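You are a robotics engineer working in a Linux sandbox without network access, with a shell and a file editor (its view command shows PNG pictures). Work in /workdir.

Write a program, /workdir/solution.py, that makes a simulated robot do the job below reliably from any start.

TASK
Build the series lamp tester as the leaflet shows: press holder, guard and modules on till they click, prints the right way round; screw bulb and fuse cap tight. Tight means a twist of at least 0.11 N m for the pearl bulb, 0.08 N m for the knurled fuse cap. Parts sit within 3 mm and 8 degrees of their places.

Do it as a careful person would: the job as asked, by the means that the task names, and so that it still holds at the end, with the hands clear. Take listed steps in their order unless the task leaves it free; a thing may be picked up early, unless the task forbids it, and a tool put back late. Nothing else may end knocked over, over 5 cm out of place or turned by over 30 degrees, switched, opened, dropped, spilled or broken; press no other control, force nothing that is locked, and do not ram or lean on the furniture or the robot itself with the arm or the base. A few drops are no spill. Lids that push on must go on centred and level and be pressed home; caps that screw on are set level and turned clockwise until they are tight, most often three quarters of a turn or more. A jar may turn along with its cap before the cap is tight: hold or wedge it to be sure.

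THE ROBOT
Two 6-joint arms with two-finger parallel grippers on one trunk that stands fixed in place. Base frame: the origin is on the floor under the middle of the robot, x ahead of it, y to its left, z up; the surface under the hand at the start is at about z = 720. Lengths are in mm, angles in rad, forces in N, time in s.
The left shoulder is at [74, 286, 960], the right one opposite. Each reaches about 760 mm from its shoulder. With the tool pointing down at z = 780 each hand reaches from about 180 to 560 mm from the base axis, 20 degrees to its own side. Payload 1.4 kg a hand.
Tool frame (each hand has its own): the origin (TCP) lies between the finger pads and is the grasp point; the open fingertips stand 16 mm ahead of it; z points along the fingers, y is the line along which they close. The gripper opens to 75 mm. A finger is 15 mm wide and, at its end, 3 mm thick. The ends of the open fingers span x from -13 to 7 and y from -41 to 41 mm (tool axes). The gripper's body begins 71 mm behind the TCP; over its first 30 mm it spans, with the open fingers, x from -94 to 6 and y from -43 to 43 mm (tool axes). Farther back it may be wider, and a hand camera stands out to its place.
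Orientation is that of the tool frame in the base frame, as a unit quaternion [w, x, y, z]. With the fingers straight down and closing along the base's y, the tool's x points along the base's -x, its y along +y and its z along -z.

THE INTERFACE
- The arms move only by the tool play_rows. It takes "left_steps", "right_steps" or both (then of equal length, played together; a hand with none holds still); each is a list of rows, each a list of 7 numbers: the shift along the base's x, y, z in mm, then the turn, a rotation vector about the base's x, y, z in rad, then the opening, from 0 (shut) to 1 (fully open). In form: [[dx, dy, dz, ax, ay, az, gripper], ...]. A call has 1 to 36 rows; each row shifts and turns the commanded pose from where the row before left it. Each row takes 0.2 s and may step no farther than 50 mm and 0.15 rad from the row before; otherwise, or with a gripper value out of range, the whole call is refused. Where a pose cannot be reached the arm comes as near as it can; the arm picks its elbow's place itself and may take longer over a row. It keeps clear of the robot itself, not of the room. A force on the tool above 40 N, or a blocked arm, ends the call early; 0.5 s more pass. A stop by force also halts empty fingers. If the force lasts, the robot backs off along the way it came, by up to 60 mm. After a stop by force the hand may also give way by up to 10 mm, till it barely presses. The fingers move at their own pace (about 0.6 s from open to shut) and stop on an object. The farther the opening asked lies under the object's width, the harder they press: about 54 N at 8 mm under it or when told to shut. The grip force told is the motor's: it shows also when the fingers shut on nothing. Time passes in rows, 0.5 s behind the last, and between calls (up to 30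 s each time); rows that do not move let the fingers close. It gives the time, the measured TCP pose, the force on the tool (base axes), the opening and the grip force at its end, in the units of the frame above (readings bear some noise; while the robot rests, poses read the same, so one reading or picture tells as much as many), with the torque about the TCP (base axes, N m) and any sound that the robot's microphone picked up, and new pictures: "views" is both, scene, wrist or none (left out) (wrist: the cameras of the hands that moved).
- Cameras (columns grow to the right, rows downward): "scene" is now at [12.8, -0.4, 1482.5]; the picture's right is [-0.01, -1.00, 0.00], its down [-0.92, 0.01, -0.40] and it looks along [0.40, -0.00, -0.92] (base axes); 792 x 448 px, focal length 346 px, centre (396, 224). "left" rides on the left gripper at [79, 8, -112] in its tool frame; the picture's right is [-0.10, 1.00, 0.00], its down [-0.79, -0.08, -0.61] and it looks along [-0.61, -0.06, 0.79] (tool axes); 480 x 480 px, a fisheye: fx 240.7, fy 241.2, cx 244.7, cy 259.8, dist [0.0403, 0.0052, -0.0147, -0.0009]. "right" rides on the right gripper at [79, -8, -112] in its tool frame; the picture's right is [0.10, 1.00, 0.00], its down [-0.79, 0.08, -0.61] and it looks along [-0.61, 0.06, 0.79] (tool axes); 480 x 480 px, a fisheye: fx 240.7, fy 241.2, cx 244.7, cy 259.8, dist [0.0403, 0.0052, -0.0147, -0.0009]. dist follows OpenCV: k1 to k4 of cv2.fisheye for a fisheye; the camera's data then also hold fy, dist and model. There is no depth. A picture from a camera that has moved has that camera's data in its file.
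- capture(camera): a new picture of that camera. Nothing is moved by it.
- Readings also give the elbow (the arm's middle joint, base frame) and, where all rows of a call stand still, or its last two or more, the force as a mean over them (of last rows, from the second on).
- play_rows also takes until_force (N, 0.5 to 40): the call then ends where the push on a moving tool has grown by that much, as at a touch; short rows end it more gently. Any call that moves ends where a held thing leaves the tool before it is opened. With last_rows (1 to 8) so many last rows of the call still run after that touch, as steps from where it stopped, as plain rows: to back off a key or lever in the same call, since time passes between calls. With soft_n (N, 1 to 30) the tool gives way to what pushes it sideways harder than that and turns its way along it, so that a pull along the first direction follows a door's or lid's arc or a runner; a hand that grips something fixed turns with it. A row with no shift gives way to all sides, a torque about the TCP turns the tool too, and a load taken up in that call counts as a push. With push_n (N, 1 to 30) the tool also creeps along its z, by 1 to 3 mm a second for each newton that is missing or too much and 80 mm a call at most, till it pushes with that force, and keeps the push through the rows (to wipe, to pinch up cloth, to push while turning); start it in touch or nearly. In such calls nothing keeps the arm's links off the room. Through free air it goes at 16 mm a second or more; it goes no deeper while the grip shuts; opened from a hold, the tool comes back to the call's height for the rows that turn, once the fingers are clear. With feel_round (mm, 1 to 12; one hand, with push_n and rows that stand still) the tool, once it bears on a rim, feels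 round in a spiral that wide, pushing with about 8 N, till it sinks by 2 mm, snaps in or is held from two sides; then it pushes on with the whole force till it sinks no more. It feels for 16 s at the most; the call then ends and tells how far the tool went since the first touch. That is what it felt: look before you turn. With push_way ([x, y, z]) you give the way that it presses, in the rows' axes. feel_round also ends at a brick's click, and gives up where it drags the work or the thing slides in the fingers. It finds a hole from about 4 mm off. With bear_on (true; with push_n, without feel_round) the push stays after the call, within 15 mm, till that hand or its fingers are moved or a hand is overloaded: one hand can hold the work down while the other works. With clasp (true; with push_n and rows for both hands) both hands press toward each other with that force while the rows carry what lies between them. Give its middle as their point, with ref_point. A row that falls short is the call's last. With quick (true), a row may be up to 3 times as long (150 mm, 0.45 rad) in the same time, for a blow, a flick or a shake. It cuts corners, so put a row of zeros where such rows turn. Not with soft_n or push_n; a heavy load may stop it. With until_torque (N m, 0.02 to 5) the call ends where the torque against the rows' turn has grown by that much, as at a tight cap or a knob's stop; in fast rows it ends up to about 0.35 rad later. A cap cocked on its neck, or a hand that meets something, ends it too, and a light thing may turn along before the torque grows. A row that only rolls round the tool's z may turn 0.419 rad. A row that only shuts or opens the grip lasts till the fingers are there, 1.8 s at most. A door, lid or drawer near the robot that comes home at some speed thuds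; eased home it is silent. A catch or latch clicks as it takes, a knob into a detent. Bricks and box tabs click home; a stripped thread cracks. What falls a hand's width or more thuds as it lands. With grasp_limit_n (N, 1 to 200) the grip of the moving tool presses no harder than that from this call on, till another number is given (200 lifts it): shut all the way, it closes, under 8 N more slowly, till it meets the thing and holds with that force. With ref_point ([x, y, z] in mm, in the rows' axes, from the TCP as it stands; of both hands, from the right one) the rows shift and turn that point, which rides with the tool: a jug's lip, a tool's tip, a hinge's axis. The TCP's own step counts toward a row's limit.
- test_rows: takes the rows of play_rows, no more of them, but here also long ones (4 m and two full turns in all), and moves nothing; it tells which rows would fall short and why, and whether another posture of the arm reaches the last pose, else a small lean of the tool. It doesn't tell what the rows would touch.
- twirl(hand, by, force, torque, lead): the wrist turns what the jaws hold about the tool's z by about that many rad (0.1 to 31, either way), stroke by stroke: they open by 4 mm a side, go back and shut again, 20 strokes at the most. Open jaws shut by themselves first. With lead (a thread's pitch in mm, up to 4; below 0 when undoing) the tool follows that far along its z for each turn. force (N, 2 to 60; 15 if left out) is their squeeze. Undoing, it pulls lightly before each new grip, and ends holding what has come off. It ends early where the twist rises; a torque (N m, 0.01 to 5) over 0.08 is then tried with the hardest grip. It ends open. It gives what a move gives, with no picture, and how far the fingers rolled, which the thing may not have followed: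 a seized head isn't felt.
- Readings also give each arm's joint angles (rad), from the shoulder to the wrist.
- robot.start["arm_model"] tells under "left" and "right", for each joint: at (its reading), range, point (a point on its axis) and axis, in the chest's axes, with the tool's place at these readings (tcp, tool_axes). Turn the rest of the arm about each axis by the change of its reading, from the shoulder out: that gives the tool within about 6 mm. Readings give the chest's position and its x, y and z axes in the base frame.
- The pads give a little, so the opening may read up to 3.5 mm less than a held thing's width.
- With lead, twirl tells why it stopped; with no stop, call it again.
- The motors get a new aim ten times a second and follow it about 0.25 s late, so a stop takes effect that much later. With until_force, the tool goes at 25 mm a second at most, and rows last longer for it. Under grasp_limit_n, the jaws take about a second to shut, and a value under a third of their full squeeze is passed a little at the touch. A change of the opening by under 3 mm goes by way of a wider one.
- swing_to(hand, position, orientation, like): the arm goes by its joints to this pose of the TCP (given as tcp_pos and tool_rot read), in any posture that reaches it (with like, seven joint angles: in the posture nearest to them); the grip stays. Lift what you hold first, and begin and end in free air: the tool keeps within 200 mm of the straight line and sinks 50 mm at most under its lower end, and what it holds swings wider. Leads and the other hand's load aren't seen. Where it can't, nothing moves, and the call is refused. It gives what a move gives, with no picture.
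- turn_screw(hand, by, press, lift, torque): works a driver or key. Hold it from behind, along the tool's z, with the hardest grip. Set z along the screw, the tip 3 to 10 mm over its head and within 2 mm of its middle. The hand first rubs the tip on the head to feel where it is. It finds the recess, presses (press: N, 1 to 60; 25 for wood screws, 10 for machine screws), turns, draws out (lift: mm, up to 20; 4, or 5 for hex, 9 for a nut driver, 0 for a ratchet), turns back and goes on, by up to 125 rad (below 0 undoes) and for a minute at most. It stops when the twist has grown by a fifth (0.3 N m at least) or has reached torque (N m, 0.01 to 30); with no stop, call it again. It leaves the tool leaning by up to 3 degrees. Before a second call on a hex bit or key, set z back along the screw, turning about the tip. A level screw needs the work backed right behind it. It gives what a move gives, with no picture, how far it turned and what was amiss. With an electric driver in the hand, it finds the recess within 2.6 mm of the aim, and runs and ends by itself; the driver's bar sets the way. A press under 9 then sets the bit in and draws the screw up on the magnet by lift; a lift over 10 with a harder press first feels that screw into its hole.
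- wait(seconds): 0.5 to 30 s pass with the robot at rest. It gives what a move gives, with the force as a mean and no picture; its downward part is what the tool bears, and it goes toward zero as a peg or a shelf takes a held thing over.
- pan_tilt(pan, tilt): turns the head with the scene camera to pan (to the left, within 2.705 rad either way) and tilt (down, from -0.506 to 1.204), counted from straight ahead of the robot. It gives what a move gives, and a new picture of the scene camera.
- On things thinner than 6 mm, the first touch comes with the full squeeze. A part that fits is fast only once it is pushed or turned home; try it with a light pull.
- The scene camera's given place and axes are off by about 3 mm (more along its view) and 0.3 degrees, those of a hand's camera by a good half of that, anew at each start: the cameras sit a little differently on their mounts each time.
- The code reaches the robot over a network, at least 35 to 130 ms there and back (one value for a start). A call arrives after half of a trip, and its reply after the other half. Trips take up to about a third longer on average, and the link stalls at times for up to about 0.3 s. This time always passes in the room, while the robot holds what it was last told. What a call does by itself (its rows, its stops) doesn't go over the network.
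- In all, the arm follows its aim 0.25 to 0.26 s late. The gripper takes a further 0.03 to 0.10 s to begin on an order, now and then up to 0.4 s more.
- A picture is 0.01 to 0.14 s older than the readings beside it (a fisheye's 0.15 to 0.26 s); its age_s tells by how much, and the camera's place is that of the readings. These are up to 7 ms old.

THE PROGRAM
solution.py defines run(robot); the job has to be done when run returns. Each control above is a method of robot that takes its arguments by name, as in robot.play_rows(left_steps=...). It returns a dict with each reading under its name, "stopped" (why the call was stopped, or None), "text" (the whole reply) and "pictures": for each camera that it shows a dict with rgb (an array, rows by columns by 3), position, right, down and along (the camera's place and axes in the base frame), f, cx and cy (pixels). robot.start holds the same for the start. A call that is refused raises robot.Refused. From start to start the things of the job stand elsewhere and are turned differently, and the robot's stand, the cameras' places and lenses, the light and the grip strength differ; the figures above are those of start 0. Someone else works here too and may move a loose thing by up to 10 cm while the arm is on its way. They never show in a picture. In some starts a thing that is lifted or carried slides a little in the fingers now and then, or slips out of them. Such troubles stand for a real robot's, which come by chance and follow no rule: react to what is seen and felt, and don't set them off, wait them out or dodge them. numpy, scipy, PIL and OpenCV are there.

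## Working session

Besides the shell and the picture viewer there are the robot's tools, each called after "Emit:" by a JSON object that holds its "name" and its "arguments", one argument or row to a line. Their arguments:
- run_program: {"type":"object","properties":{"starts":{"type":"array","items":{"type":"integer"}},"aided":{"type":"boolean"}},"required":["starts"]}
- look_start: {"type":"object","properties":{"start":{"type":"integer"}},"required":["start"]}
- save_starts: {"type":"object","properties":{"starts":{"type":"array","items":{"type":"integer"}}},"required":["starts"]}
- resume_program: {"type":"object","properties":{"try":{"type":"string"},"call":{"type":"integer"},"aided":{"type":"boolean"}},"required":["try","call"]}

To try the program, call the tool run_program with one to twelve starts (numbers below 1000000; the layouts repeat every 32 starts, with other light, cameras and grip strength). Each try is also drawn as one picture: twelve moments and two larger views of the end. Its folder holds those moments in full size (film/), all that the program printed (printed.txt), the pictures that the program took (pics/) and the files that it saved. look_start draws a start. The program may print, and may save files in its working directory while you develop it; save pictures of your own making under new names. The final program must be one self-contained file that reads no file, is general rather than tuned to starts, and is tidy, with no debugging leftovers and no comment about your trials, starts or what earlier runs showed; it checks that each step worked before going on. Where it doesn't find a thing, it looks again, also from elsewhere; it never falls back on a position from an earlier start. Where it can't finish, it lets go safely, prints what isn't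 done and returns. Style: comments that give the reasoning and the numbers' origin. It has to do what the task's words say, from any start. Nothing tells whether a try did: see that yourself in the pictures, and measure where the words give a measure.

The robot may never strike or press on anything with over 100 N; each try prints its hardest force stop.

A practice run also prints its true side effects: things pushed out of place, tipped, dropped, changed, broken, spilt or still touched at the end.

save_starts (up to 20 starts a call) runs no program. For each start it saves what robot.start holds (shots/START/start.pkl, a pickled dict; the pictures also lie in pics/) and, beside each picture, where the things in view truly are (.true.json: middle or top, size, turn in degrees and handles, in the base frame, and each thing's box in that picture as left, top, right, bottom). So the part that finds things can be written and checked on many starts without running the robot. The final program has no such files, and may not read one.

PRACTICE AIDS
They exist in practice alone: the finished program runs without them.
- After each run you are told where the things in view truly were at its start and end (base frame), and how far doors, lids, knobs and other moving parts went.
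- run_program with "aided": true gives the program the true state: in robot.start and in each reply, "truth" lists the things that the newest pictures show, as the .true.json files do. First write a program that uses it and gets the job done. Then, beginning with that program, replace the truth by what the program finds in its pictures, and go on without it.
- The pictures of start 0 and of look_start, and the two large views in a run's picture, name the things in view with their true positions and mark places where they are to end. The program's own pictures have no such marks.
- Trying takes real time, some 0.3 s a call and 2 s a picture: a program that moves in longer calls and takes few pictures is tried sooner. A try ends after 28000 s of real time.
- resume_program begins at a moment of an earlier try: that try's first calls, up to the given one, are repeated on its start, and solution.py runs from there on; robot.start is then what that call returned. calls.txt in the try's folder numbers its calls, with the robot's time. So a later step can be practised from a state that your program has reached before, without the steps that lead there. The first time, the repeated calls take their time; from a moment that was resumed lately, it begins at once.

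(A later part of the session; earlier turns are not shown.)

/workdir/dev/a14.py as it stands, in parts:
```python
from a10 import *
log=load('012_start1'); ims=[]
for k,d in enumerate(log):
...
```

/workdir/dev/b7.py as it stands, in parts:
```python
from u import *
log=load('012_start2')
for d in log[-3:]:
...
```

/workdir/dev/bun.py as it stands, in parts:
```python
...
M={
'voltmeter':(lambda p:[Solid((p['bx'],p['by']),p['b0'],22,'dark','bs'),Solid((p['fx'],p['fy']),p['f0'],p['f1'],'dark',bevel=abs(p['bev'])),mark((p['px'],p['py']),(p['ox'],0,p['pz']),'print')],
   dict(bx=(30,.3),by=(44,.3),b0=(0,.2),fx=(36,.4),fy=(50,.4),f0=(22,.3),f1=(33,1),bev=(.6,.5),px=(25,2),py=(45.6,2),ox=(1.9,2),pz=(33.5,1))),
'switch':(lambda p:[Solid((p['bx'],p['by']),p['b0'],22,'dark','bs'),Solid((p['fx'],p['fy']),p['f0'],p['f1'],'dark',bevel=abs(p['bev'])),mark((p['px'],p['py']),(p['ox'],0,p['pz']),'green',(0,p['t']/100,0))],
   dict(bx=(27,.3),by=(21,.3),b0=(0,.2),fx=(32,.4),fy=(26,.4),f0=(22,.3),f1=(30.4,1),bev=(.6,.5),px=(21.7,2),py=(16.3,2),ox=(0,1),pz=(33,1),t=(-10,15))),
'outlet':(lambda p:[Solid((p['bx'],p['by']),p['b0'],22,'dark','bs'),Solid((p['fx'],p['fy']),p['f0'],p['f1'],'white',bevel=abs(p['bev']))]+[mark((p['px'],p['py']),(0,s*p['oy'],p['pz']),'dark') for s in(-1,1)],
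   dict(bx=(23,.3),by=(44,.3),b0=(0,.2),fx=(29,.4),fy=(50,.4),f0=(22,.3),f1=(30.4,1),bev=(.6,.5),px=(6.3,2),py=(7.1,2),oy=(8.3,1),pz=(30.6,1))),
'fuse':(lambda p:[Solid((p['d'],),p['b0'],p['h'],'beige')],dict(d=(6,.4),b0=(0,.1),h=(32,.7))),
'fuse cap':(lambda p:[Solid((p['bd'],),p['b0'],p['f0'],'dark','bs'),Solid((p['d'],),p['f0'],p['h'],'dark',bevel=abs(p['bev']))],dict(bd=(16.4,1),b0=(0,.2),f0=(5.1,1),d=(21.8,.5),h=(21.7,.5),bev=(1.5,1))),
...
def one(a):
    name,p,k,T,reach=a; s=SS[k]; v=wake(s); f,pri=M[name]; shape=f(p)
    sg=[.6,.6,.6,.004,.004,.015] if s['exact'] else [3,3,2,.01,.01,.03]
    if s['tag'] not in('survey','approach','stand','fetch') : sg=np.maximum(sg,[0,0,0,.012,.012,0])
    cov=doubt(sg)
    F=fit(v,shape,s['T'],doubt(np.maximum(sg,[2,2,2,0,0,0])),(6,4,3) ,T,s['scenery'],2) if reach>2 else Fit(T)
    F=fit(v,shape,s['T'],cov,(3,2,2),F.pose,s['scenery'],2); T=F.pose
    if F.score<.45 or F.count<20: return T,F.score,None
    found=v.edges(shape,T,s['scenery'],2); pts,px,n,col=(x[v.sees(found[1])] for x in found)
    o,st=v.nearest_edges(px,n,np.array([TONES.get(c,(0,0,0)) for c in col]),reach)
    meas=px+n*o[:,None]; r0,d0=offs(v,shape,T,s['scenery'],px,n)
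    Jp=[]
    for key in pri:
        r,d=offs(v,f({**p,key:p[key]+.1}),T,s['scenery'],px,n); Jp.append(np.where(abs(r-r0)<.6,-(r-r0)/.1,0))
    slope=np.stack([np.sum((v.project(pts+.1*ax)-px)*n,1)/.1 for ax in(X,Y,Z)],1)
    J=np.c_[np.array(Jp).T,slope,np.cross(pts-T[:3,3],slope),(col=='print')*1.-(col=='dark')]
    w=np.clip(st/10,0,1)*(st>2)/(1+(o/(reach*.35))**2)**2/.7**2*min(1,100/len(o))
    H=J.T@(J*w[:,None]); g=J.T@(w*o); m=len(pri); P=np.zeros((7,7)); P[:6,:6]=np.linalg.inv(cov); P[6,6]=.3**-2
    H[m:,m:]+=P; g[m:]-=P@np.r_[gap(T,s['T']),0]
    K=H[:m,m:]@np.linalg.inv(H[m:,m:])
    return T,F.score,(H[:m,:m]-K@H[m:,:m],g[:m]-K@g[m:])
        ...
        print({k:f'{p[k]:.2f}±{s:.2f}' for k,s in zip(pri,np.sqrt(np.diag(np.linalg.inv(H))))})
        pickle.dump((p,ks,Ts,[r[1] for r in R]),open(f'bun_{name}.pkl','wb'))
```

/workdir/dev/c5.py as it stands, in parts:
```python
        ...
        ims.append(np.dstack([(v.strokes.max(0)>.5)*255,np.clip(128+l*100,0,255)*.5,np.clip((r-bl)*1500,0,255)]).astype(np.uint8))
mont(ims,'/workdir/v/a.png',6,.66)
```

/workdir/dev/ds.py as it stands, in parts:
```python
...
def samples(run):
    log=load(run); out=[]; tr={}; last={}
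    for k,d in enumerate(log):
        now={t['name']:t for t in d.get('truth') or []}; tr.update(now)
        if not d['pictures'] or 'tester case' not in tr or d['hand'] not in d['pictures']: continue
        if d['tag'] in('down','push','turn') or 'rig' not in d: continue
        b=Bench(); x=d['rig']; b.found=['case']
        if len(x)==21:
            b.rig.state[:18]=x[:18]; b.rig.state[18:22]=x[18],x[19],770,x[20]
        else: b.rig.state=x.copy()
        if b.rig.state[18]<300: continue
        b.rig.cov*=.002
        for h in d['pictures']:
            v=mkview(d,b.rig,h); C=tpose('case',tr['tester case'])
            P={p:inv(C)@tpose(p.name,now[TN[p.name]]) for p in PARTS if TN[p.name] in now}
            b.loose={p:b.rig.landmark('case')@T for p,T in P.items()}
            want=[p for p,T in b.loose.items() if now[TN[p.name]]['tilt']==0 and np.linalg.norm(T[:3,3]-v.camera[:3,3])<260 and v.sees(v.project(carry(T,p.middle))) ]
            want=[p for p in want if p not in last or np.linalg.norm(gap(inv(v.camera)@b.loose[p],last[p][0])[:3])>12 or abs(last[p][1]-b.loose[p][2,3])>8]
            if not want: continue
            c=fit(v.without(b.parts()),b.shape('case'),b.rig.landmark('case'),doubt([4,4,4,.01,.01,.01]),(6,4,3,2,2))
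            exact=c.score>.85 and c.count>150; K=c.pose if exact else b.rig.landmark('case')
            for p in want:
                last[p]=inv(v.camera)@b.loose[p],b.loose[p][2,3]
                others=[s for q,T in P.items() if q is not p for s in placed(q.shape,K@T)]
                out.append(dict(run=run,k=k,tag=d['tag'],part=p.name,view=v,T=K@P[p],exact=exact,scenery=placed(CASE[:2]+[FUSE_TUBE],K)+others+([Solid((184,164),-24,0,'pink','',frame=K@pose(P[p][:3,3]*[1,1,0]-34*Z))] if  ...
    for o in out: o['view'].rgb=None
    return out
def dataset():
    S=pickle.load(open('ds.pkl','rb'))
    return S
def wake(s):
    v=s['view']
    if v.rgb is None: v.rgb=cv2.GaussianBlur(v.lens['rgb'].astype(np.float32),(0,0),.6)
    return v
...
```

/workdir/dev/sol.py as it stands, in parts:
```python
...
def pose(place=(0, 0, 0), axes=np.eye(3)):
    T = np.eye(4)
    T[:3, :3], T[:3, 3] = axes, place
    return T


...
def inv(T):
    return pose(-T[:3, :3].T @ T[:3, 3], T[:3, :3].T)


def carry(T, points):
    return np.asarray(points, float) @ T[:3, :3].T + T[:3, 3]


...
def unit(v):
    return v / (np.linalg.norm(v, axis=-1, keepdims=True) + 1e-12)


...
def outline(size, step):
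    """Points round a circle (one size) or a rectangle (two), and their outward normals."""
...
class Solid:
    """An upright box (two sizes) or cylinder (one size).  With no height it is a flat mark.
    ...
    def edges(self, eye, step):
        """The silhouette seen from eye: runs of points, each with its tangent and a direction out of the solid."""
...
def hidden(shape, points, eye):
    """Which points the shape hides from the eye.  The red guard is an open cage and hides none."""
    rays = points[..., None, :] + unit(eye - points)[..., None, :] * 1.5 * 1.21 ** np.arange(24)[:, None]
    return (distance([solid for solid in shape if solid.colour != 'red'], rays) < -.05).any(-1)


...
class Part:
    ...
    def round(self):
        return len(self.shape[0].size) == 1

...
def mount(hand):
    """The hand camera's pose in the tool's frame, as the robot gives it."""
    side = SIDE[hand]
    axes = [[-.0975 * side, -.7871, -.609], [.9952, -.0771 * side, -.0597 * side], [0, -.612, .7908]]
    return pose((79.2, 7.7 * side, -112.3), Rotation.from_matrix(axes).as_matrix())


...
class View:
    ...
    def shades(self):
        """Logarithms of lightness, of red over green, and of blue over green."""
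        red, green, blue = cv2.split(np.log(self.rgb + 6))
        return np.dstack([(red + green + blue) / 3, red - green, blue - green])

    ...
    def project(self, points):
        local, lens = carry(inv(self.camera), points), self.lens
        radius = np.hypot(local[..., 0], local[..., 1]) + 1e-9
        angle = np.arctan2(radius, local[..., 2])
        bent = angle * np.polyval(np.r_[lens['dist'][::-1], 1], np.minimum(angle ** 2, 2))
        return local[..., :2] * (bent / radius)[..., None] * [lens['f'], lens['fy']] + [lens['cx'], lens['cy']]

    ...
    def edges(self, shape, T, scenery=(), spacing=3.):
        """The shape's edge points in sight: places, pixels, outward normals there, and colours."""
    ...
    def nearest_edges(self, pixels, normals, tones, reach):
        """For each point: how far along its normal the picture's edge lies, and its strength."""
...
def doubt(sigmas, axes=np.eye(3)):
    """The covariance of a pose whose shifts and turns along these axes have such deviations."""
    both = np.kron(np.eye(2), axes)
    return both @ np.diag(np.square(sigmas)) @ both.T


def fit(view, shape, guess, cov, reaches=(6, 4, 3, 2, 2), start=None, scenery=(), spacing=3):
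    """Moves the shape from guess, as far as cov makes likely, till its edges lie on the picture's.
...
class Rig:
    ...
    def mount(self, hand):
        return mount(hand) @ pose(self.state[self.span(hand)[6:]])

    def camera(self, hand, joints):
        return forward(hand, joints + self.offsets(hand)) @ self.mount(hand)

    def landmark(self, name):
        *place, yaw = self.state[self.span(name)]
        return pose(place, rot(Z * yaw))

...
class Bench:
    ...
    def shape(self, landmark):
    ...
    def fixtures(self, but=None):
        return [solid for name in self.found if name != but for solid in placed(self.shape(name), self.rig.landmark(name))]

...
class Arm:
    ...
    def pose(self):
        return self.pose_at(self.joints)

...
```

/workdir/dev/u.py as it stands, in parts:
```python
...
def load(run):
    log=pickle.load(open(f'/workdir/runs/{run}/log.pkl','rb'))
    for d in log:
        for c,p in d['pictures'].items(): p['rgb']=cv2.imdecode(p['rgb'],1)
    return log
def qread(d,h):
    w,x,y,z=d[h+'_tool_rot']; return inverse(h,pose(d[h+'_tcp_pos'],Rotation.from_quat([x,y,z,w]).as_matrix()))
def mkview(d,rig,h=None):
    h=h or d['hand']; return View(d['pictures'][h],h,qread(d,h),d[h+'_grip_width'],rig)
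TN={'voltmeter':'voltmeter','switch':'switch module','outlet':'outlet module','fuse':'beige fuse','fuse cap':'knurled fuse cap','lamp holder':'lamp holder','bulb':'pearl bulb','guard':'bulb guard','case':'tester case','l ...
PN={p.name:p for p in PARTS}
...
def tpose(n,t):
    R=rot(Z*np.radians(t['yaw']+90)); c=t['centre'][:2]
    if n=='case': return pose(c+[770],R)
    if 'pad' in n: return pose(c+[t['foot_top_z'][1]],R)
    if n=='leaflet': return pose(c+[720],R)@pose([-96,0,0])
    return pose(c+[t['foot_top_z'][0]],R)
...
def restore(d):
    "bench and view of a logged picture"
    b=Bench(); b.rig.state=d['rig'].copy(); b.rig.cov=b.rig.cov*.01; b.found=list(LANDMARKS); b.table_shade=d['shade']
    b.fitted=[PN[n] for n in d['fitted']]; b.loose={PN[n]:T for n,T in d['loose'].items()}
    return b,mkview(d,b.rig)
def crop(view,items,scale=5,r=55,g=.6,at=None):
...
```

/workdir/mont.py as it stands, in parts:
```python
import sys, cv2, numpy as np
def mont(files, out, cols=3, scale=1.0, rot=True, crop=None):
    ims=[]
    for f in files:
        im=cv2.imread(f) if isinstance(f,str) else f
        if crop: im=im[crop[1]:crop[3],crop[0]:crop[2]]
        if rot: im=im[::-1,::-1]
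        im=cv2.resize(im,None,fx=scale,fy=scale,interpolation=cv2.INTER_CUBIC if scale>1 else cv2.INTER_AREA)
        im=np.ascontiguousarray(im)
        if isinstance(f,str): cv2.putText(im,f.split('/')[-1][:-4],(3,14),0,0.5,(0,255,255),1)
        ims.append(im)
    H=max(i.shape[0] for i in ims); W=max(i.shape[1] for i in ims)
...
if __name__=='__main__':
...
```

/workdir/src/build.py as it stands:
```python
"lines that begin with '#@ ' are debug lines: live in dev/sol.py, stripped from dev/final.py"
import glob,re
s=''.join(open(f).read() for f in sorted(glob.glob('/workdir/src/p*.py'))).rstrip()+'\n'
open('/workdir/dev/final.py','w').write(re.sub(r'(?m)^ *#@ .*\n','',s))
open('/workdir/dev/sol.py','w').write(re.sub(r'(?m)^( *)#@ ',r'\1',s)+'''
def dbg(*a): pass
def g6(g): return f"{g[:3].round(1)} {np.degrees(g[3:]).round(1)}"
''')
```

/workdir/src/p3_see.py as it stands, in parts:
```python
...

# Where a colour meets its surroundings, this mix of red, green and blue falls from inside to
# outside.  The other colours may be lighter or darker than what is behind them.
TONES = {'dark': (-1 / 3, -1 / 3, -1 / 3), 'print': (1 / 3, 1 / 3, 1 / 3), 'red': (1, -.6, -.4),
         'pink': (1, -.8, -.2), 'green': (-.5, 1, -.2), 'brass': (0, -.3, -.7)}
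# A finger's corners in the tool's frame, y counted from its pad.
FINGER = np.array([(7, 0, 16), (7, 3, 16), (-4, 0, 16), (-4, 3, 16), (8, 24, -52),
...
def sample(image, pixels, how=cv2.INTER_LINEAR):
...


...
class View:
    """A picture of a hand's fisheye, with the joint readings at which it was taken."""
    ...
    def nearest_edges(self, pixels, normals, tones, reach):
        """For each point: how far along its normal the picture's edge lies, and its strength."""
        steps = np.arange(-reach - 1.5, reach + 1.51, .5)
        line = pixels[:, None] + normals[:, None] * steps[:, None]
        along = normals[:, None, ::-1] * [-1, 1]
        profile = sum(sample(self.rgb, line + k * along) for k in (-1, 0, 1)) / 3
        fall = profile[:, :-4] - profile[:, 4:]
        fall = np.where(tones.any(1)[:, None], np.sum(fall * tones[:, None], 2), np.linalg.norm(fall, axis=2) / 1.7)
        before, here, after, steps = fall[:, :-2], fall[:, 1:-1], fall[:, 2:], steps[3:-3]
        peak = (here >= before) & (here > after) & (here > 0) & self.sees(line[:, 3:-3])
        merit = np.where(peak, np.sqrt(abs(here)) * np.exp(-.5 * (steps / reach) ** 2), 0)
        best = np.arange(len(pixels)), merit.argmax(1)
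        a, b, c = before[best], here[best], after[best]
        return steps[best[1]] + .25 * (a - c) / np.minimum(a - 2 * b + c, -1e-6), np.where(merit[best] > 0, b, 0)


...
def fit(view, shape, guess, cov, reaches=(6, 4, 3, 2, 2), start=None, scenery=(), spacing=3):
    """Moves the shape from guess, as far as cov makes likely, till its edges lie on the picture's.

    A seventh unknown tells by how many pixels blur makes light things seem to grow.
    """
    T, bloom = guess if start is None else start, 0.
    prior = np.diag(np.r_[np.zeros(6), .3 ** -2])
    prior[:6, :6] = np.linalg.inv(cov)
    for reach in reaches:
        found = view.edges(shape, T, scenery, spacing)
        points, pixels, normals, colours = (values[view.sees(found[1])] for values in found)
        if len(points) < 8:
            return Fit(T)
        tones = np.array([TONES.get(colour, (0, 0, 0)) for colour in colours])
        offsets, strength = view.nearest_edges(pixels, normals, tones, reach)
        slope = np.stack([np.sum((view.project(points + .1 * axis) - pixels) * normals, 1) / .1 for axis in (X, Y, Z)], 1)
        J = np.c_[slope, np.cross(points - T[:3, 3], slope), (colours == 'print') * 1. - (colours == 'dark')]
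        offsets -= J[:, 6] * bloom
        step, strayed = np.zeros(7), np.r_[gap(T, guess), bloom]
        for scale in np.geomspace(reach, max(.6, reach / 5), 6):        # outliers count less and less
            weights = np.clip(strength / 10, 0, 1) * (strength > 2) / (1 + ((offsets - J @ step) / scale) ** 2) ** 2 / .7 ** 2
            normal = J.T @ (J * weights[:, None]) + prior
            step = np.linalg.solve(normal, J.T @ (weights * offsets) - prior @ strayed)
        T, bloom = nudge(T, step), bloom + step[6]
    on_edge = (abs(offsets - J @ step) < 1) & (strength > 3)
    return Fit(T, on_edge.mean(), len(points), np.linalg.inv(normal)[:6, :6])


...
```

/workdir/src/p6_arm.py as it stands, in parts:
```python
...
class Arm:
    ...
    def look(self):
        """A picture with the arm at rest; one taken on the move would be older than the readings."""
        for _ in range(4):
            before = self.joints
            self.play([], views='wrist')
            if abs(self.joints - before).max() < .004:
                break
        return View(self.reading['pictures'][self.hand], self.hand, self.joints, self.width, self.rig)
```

```bash
cd /workdir
python3 - <<'E'
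p='src/p3_see.py'; s=open(p).read()
s=s.replace("""# Where a colour meets its surroundings, this mix of red, green and blue falls from inside to
# outside.  The other colours may be lighter or darker than what is behind them.
TONES = {'dark': (-1 / 3, -1 / 3, -1 / 3), 'print': (1 / 3, 1 / 3, 1 / 3), 'red': (1, -.6, -.4),
         'pink': (1, -.8, -.2), 'green': (-.5, 1, -.2), 'brass': (0, -.3, -.7)}
""","""# Where a colour meets its surroundings, this mix of red, green, blue and yellowness falls from
# inside to outside.  The other colours may be lighter or darker than what is behind them.
TONES = {'dark': (-1 / 3, -1 / 3, -1 / 3, 0), 'print': (1 / 3, 1 / 3, 1 / 3, 0), 'red': (1, -.6, -.4, 0),
         'pink': (1, -.8, -.2, 0), 'green': (-.5, 1, -.2, 0), 'brass': (0, -.3, -.7, 0),
         'beige': (0, 0, 0, 1), 'ferrule': (0, 0, 0, -1)}
""")
s=s.replace("""        profile = sum(sample(self.rgb, line + k * along) for k in (-1, 0, 1)) / 3
        fall = profile[:, :-4] - profile[:, 4:]
        fall = np.where(tones.any(1)[:, None], np.sum(fall * tones[:, None], 2), np.linalg.norm(fall, axis=2) / 1.7)
""","""        profile = sum(sample(self.rgb, line + k * along) for k in (-1, 0, 1)) / 3
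        profile = np.dstack([profile, 60 * np.log((profile[..., 1] + 6) / (profile[..., 2] + 6))])
        fall = profile[:, :-4] - profile[:, 4:]
        fall = np.where(tones.any(1)[:, None], np.sum(fall * tones[:, None], 2), np.linalg.norm(fall[..., :3], axis=2) / 1.7)
""")
s=s.replace("TONES.get(colour, (0, 0, 0))","TONES.get(colour, (0, 0, 0, 0))")
open(p,'w').write(s)
p='src/p6_arm.py'; s=open(p).read()
s=s.replace("""        return View(self.reading['pictures'][self.hand], self.hand, self.joints, self.width, self.rig)""","""        opening = max(self.width, 14)       # or the fingers' masks would cover the thin fuse
        return View(self.reading['pictures'][self.hand], self.hand, self.joints, opening, self.rig)""")
open(p,'w').write(s)
p='dev/u.py'; s=open(p).read()
s=s.replace("d[h+'_grip_width'],rig)","max(14,d[h+'_grip_width']),rig)")
open(p,'w').write(s)
p='dev/bun.py'; s=open(p).read()
s=s.replace("TONES.get(c,(0,0,0))","TONES.get(c,(0,0,0,0))")
s=s.replace("""'fuse':(lambda p:[Solid((p['d'],),p['b0'],p['h'],'beige')],dict(d=(6,.4),b0=(0,.1),h=(32,.7))),""",
"""'fuse':(lambda p:[Solid((p['d'],),p['b0'],p['b1'],'beige'),Solid((p['c'],),p['b1'],32,'ferrule','b'),Solid((p['c'],),0,p['b0'],'ferrule','t'),Solid((p['c'],),p['b1'],p['h'],'metal','ts')],dict(d=(6,.4),b0=(6,2),b1=(26,2),c=(6.2,.4),h=(32,.7))),""")
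open(p,'w').write(s)
E
python3 src/build.py; cd dev; export OPENBLAS_NUM_THREADS=1; sed -i "s/if d\['tag'\] in('down','push','turn') or/if d['tag'] in('down','push','turn','screw') or/" ds.py; timeout 500 python3 ds.py '007_*' '011_*' '012_*' '015_*' '016_*' && timeout 200 python3 bun.py fuse
```

```text
voltmeter 58 42
switch 68 51
outlet 50 31
fuse 72 59
fuse cap 44 35
lamp holder 33 18
bulb 39 30
guard 15 3
{'beige fuse': [6.0, 6.0, 32.0], 'voltmeter': [50.0, 36.0, 34.0], 'switch module': [26.0, 32.0, 35.0], 'outlet module': [50.0, 29.0, 31.0], 'knurled fuse cap': [22.0, 22.0, 22.0], 'lamp holder': [58.0, 58.0, 58.0], 'pearl bulb': [44.0, 44.0, 74.0], 'bulb guard': [56.0, 53.0, 101.0], 'module pad': [164.0, 184.0, 16.0], 'tester case': [230.0, 130.0, 60.0], 'lamp parts pad': [164.0, 184.0, 24.0], 'lamp tester leaflet': [420.0, 193.0, 265.0], 'opened induction cooker': [240.0, 270.0, 51.0]}
fuse 54 72 score 0.583 step 0.65
fuse 59 72 score 0.65 step 0.23
fuse 57 72 score 0.68 step 0.18
fuse 57 72 score 0.674 step 0.07
fuse 59 72 score 0.684 step 0.06
fuse 59 72 score 0.673 step 0.06
{'d': '4.94±0.05', 'b0': '6.88±0.37', 'b1': '26.58±0.20', 'c': '5.91±0.06', 'h': '31.88±0.17'}
```

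```bash
cd /workdir/dev && cat > t.py <<'E'
from bun import *
S=dataset(); ims=[]; name='fuse'
p,ks,Ts,sc=pickle.load(open(f'bun_{name}.pkl','rb')); shape=M[name][0](p)
o=[i for i in range(len(ks))]
o.sort(key=lambda i:(S[ks[i]]['z']>725,S[ks[i]]['z']))
for i in o[::2][:36]:
    s=S[ks[i]]; v=wake(s); r=30
    im=crop(v,[],4,r,.6,carry(Ts[i],Z*18)); c=v.project(carry(Ts[i],Z*18))
    _,px,n,col=v.edges(shape,Ts[i],s['scenery'],2); of,st=v.nearest_edges(px,n,np.array([TONES.get(c_,(0,0,0,0)) for c_ in col]),2)
    for q,a,b in zip(px,of,st): cv2.circle(im,tuple(int(x) for x in np.round((q-c+r)*4*16)),16,(0,255,0) if abs(a)<1 and b>3 else (0,0,255),-1,cv2.LINE_AA,4)
    im=im[::-1,::-1].copy(); cv2.putText(im,f"{sc[i]:.2f} z{s['z']:.0f} {gap(Ts[i],s['T'])[:3].round(1)}",(2,14),0,.42,(255,0,0),1); ims.append(im[::-1,::-1])
mont(ims,'/workdir/v/a.png',6,1)
E
export OPENBLAS_NUM_THREADS=1; timeout 300 python3 t.py
```

```text
Traceback (most recent call last):
  File "/workdir/dev/t.py", line 9, in <module>
    _,px,n,col=v.edges(shape,Ts[i],s['scenery'],2); of,st=v.nearest_edges(px,n,np.array([TONES.get(c_,(0,0,0,0)) for c_ in col]),2)
                                                          ~~~~~~~~~~~~~~~^^^^^^^^^^^^^^^^^^^^^^^^^^^^^^^^^^^^^^^^^^^^^^^^^^^^^^^^^^
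  File "/workdir/dev/sol.py", line 489, in nearest_edges
    fall = np.where(tones.any(1)[:, None], np.sum(fall * tones[:, None], 2), np.linalg.norm(fall[..., :3], axis=2) / 1.7)
                    ~~~~~~~~~^^^
numpy.exceptions.AxisError: axis 1 is out of bounds for array of dimension 1
```

View /workdir/v/a.png

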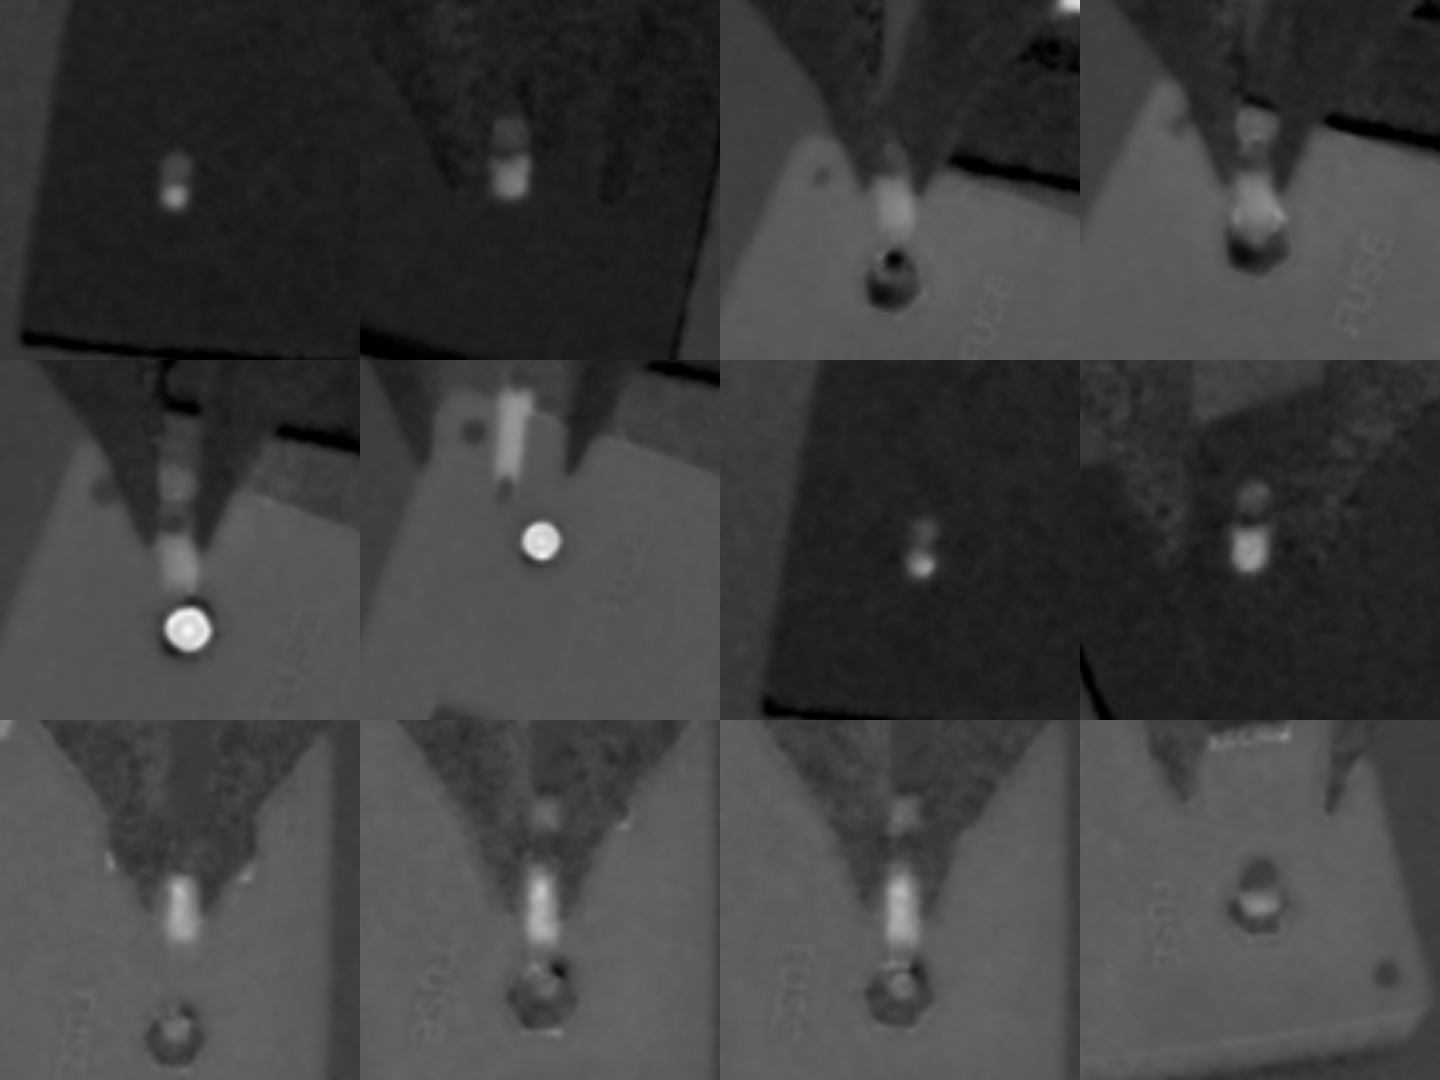

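```bash
cd /workdir/dev && sed -i 's/for c_ in col\]),2)/for c_ in col]).reshape(-1,4),2)/; s/o=\[i for i in range(len(ks))\]/o=[i for i in range(len(ks)) if sc[i]>0]/' t.py; export OPENBLAS_NUM_THREADS=1; timeout 300 python3 t.py
```

```text
(no output)
```

View /workdir/v/a.png

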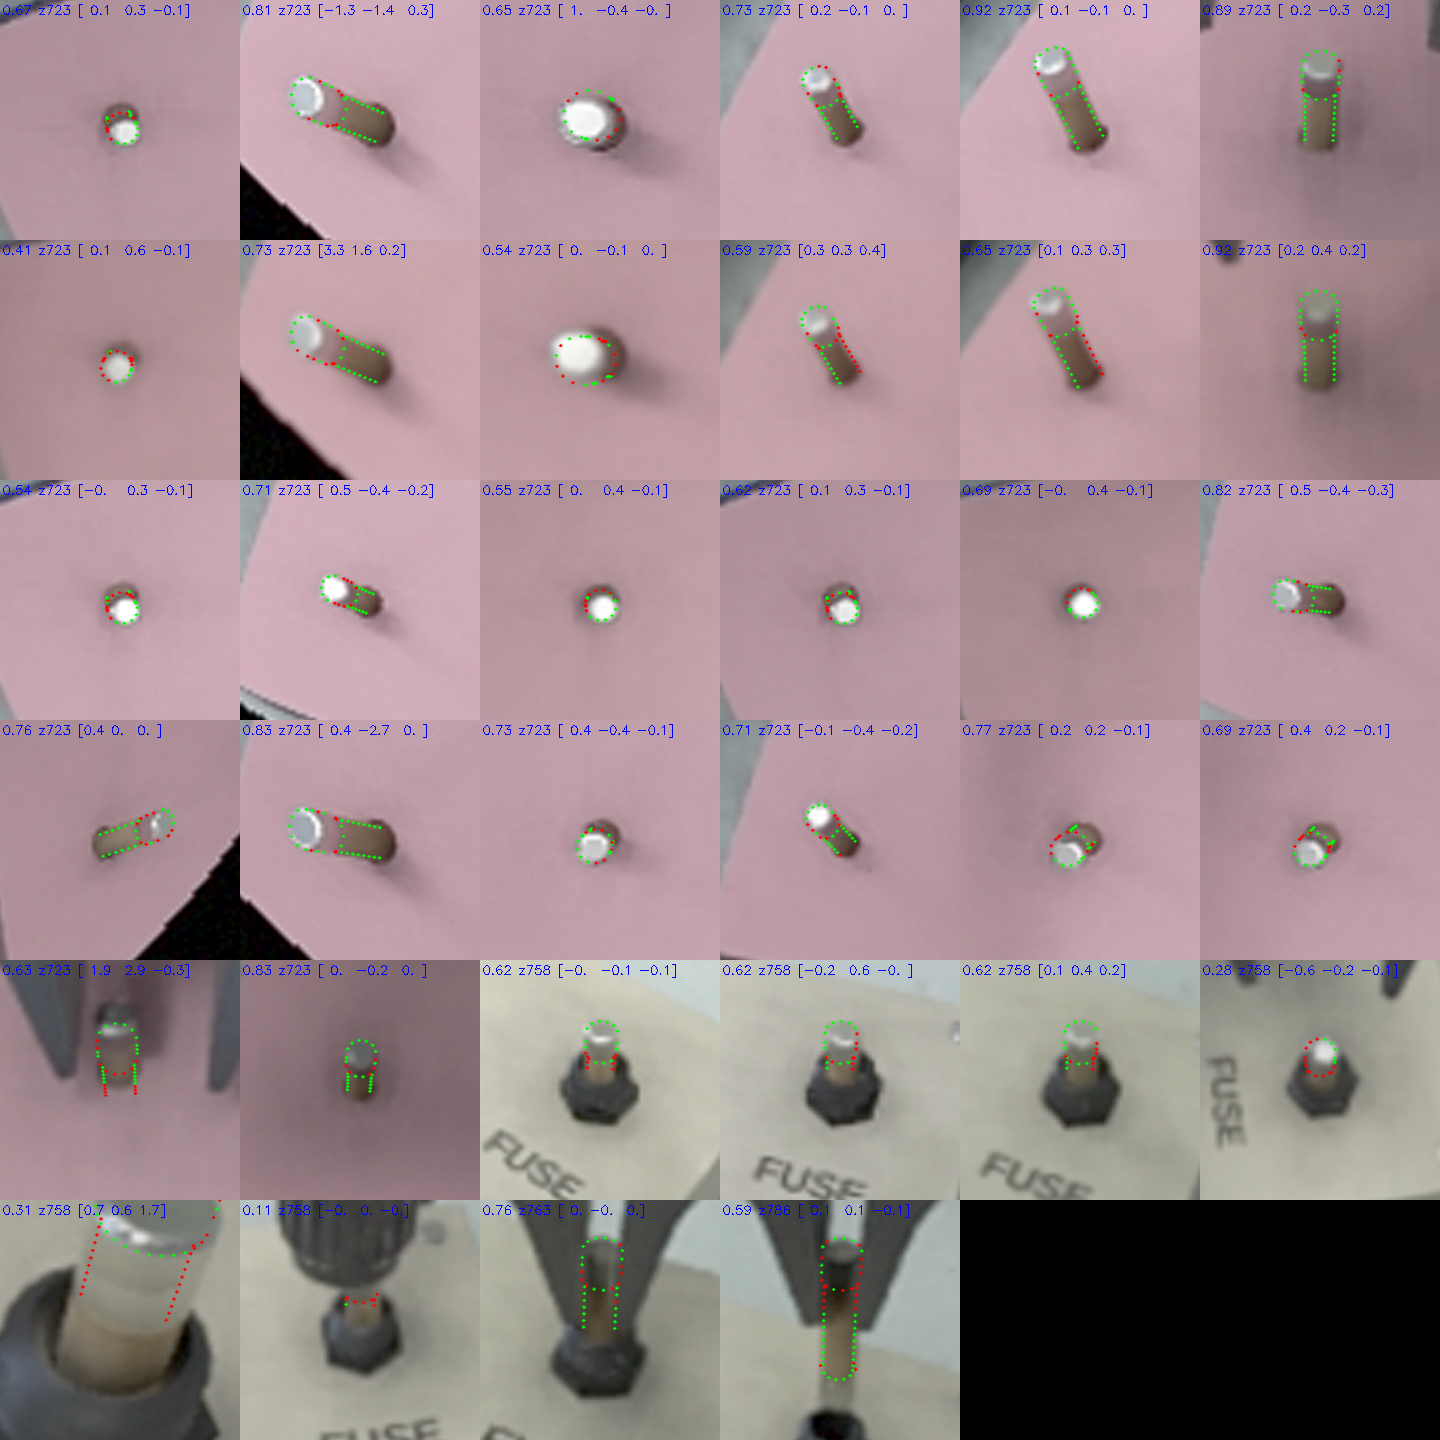

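```bash
cd /workdir/dev && cat > t.py <<'E'
from u import *
F=PN['fuse']
A=[Solid((5.2,),6.5,26.3,'beige'),Solid((6,),26.3,32,'ferrule','b'),Solid((6,),0,6.5,'ferrule','t')]
def blob(v,T,scenery=()):
    eye=v.camera[:3,3]
    ring,nor=outline((6.,),.5); pts=(ring[:,None]+np.outer(np.arange(6.2,26,.4),Z)).reshape(-1,3); nor=np.repeat(nor,len(pts)//len(ring),0)
    w=np.maximum(0,np.sum(unit(carry(inv(T),eye)-pts)*nor,1))*~hidden(scenery,carry(T,pts),eye)
    px=v.project(carry(T,pts)); c=(px*w[:,None]).sum(0)/w.sum()
    y=-v.shades[...,2]
    r=np.arange(-24,24.1,1.); G=np.stack(np.meshgrid(r,r),-1)+c
    patch=sample(y,G); t=np.zeros((49,49),np.float32); i=np.round(px-c+24).astype(int); np.add.at(t,(i[:,1],i[:,0]),w)
    t=cv2.GaussianBlur(np.minimum(t/np.median(t[t>0]),1),(0,0),1.2); t=t-cv2.GaussianBlur(t,(0,0),3)
    big=sample(y,np.stack(np.meshgrid(np.arange(-34,34.1),np.arange(-34,34.1)),-1)+c)
    R=cv2.matchTemplate(big,t,cv2.TM_CCORR)/np.sum(t*t)
    R=cv2.resize(R,None,fx=10,fy=10,interpolation=cv2.INTER_CUBIC); j,i=np.unravel_index(R.argmax(),R.shape)
    return (np.array([i,j])-104.5)/10,R.max()
for run in('016_start2','016_start4','012_start1','012_start2','011_start1'):
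    try: log=load(run)
    except FileNotFoundError: continue
    tr={}
    for k,d in enumerate(log):
        now={t['name']:t for t in d.get('truth') or []}; tr.update(now)
        if not d['pictures'] or 'beige fuse' not in now or 'held' not in d or d['tag'] not in('insert','fetch'): continue
        t=now['beige fuse']
        if t['tilt']>2: continue
        b,v=restore(d); h=d['hand']
        if d['tag']=='fetch' and np.linalg.norm(np.subtract(t['centre'],d[h+'_tcp_pos']))>30 or d['tag']=='insert' and d['held'][h][0]!='fuse': continue
        c=fit(v,b.shape('case'),b.rig.landmark('case'),doubt([3,3,3,.01,.01,.01]))
        T=c.pose@inv(tpose('case',tr['tester case']))@tpose('fuse',t); Tl=v.camera@inv(b.rig.mount(h))
        sight=unit(T[:3,3]+16*Z-v.camera[:3,3]); cov=doubt([2,2,2,.003,.003,.003]); cov[:3,:3]-=np.outer(sight,sight)*(4-.01)
        sc=b.fixtures() if d['tag']=='fetch' else ()
        f=fit(v,A,T,cov,(5,3,2,2),scenery=sc,spacing=1.5); s,m=blob(v,T,sc); p0=v.project(carry(T,16*Z))
        print(run,k,d['tag'],t['foot_top_z'][0],'true px',p0.round(1),'edge',(v.project(carry(f.pose,16*Z))).round(1),f'{f.score:.2f}/{f.count}','blob',(p0+s).round(1),round(m,2),'held',(inv(Tl)@T)[:3,3].round(1))
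E
export OPENBLAS_NUM_THREADS=1; timeout 300 python3 t.py
```

```text
016_start2 24 fetch 723.0 true px [251.6 230.8] edge [250.9 231.1] 0.68/28 blob [251.2 230.6] 0.51 held [-4.1  5.3 38.9]
016_start2 29 insert 804.0 true px [245.3 225.4] edge [245.1 226.9] 0.57/49 blob [245.3 226.2] 0.34 held [-1.7  0.8 41. ]
016_start2 34 insert 780.0 true px [245.5 225.3] edge [245.2 227.1] 0.51/49 blob [245.2 225.7] 0.36 held [-2.3  0.7 41. ]
016_start4 53 fetch 723.0 true px [242.3 232.5] edge [242.7 232.3] 0.73/33 blob [242.7 232.5] 0.7 held [-1.4 -1.1 38.5]
016_start4 57 insert 807.0 true px [243.7 233. ] edge [242.8 233.8] 0.72/50 blob [243.4 233.7] 0.5 held [-1.7 -0.1 38.7]
016_start4 58 insert 807.0 true px [243.6 233. ] edge [242.8 233.9] 0.74/50 blob [243.7 233.6] 0.52 held [-1.7 -0.1 38.6]
016_start4 63 insert 783.0 true px [243.7 233.5] edge [242.9 233.1] 0.70/50 blob [243.3 234. ] 0.56 held [-1.8 -0.1 38.2]
016_start4 66 insert 780.0 true px [243.1 232.5] edge [242.8 233. ] 0.68/50 blob [243.6 233.9] 0.58 held [-1.5 -0.3 38.9]
016_start4 71 insert 784.0 true px [243.7 233.3] edge [243. 233.] 0.68/50 blob [243.4 233.8] 0.56 held [-2.  -0.1 38.7]
016_start4 74 insert 780.0 true px [243.1 232.3] edge [243.  233.2] 0.66/50 blob [243.6 234.4] 0.56 held [-1.2 -0.3 38.6]
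016_start4 79 insert 785.0 true px [244.1 233.1] edge [242.9 233.4] 0.60/50 blob [243.6 233.5] 0.55 held [-1.1  0.2 37.6]
016_start4 83 insert 786.0 true px [243.5 233.3] edge [243.  232.6] 0.66/50 blob [243.6 233.8] 0.56 held [-1.5 -0.2 37.9]
016_start4 87 insert 781.0 true px [244.2 233.8] edge [242.8 233.4] 0.66/50 blob [243.5 234. ] 0.57 held [-1.7  0.3 37.7]
016_start4 91 insert 777.0 true px [244.3 233.7] edge [242.6 233.2] 0.58/50 blob [243.6 233.2] 0.57 held [-2.   0.3 38.3]
016_start4 112 insert 803.0 true px [243.9 233.9] edge [243.1 233.5] 0.76/50 blob [243.8 234.1] 0.57 held [-1.9  0.1 37.9]
016_start4 117 insert 780.0 true px [243.1 233.1] edge [243.  233.6] 0.66/50 blob [243.7 233.7] 0.56 held [-1.8 -0.3 38.5]
016_start4 121 insert 782.0 true px [243.8 233.8] edge [243.  233.7] 0.64/50 blob [244.  233.8] 0.6 held [-2.3  0.3 37.9]
016_start4 126 insert 789.0 true px [242.9 233.3] edge [243. 233.] 0.68/50 blob [243.6 233.8] 0.55 held [-2.8 -0.2 38.4]
016_start4 127 insert 789.0 true px [242.8 233.4] edge [243. 233.] 0.62/50 blob [243.8 233.8] 0.54 held [-2.8 -0.2 38.4]
016_start4 131 insert 784.0 true px [243.4 232.8] edge [242.7 232.7] 0.60/50 blob [243.8 234. ] 0.54 held [-2.3  0.  38.3]
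016_start4 133 insert 783.0 true px [244.  233.4] edge [242.9 233. ] 0.64/50 blob [243.6 234. ] 0.54 held [-2.3  0.4 37.8]
016_start4 134 insert 783.0 true px [244.  233.4] edge [242.6 232.8] 0.58/50 blob [243.6 234. ] 0.54 held [-2.3  0.4 37.8]
016_start4 138 insert 778.0 true px [243.9 232.7] edge [242.6 233.1] 0.56/50 blob [244.1 233.5] 0.53 held [-1.9  0.3 38. ]
016_start4 142 insert 782.0 true px [243.2 233.8] edge [242.7 233.4] 0.68/50 blob [243.7 234.1] 0.56 held [-2.8 -0.2 38.1]
016_start4 146 insert 778.0 true px [242.9 233.2] edge [242.7 233.9] 0.56/50 blob [243.7 233.6] 0.54 held [-2.4 -0.5 38. ]
016_start4 150 insert 780.0 true px [244.4 233. ] edge [243.1 233.1] 0.68/50 blob [243.8 234.2] 0.59 held [-2.5  0.5 38.8]
016_start4 154 insert 777.0 true px [244.1 233.7] edge [242.7 233.6] 0.54/50 blob [243.6 233.7] 0.56 held [-2.9  0.5 38.5]
016_start4 158 insert 785.0 true px [244.1 233.5] edge [242.9 232.6] 0.58/50 blob [243.8 233.8] 0.58 held [-2.6  0.6 38.5]
016_start4 162 insert 783.0 true px [243.5 232.9] edge [242.6 232.8] 0.66/50 blob [243.9 233.9] 0.6 held [-2.4  0.  38.9]
016_start4 166 insert 776.0 true px [243.1 233.5] edge [242.4 233.3] 0.46/50 blob [243.7 233.1] 0.57 held [-3.  -0.2 38.6]
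016_start4 167 insert 776.0 true px [243.1 233.5] edge [242.6 233.5] 0.58/50 blob [243.7 233.1] 0.58 held [-3.  -0.2 38.7]
016_start4 171 insert 780.0 true px [244.  232.4] edge [242.6 233.3] 0.56/50 blob [243.6 233.9] 0.57 held [-2.   0.3 38.9]
016_start4 175 insert 780.0 true px [243.  232.6] edge [242.5 233.6] 0.52/50 blob [243.8 233.9] 0.54 held [-2.2 -0.3 38.9]
016_start4 179 insert 781.0 true px [243.3 232.8] edge [242.5 232.9] 0.58/50 blob [243.8 233.7] 0.53 held [-2.2 -0.1 38.6]
016_start4 183 insert 783.0 true px [243.3 233.9] edge [242.8 233.2] 0.72/50 blob [243.8 233.8] 0.56 held [-2.9  0.  38.3]
016_start4 184 insert 783.0 true px [243.3 233.9] edge [242.9 233.2] 0.70/50 blob [243.9 233.5] 0.58 held [-2.9  0.  38.3]
016_start4 185 insert 783.0 true px [243.3 234. ] edge [242.6 233. ] 0.66/50 blob [243.7 233.7] 0.58 held [-3.  -0.  38.3]
016_start4 189 insert 781.0 true px [243.3 233. ] edge [242.9 232.3] 0.66/50 blob [243.9 233.5] 0.58 held [-2.4 -0.1 38.5]
016_start4 190 insert 781.0 true px [243.4 232.9] edge [243.1 233.8] 0.58/50 blob [243.9 233.6] 0.58 held [-2.4 -0.1 38.5]
```

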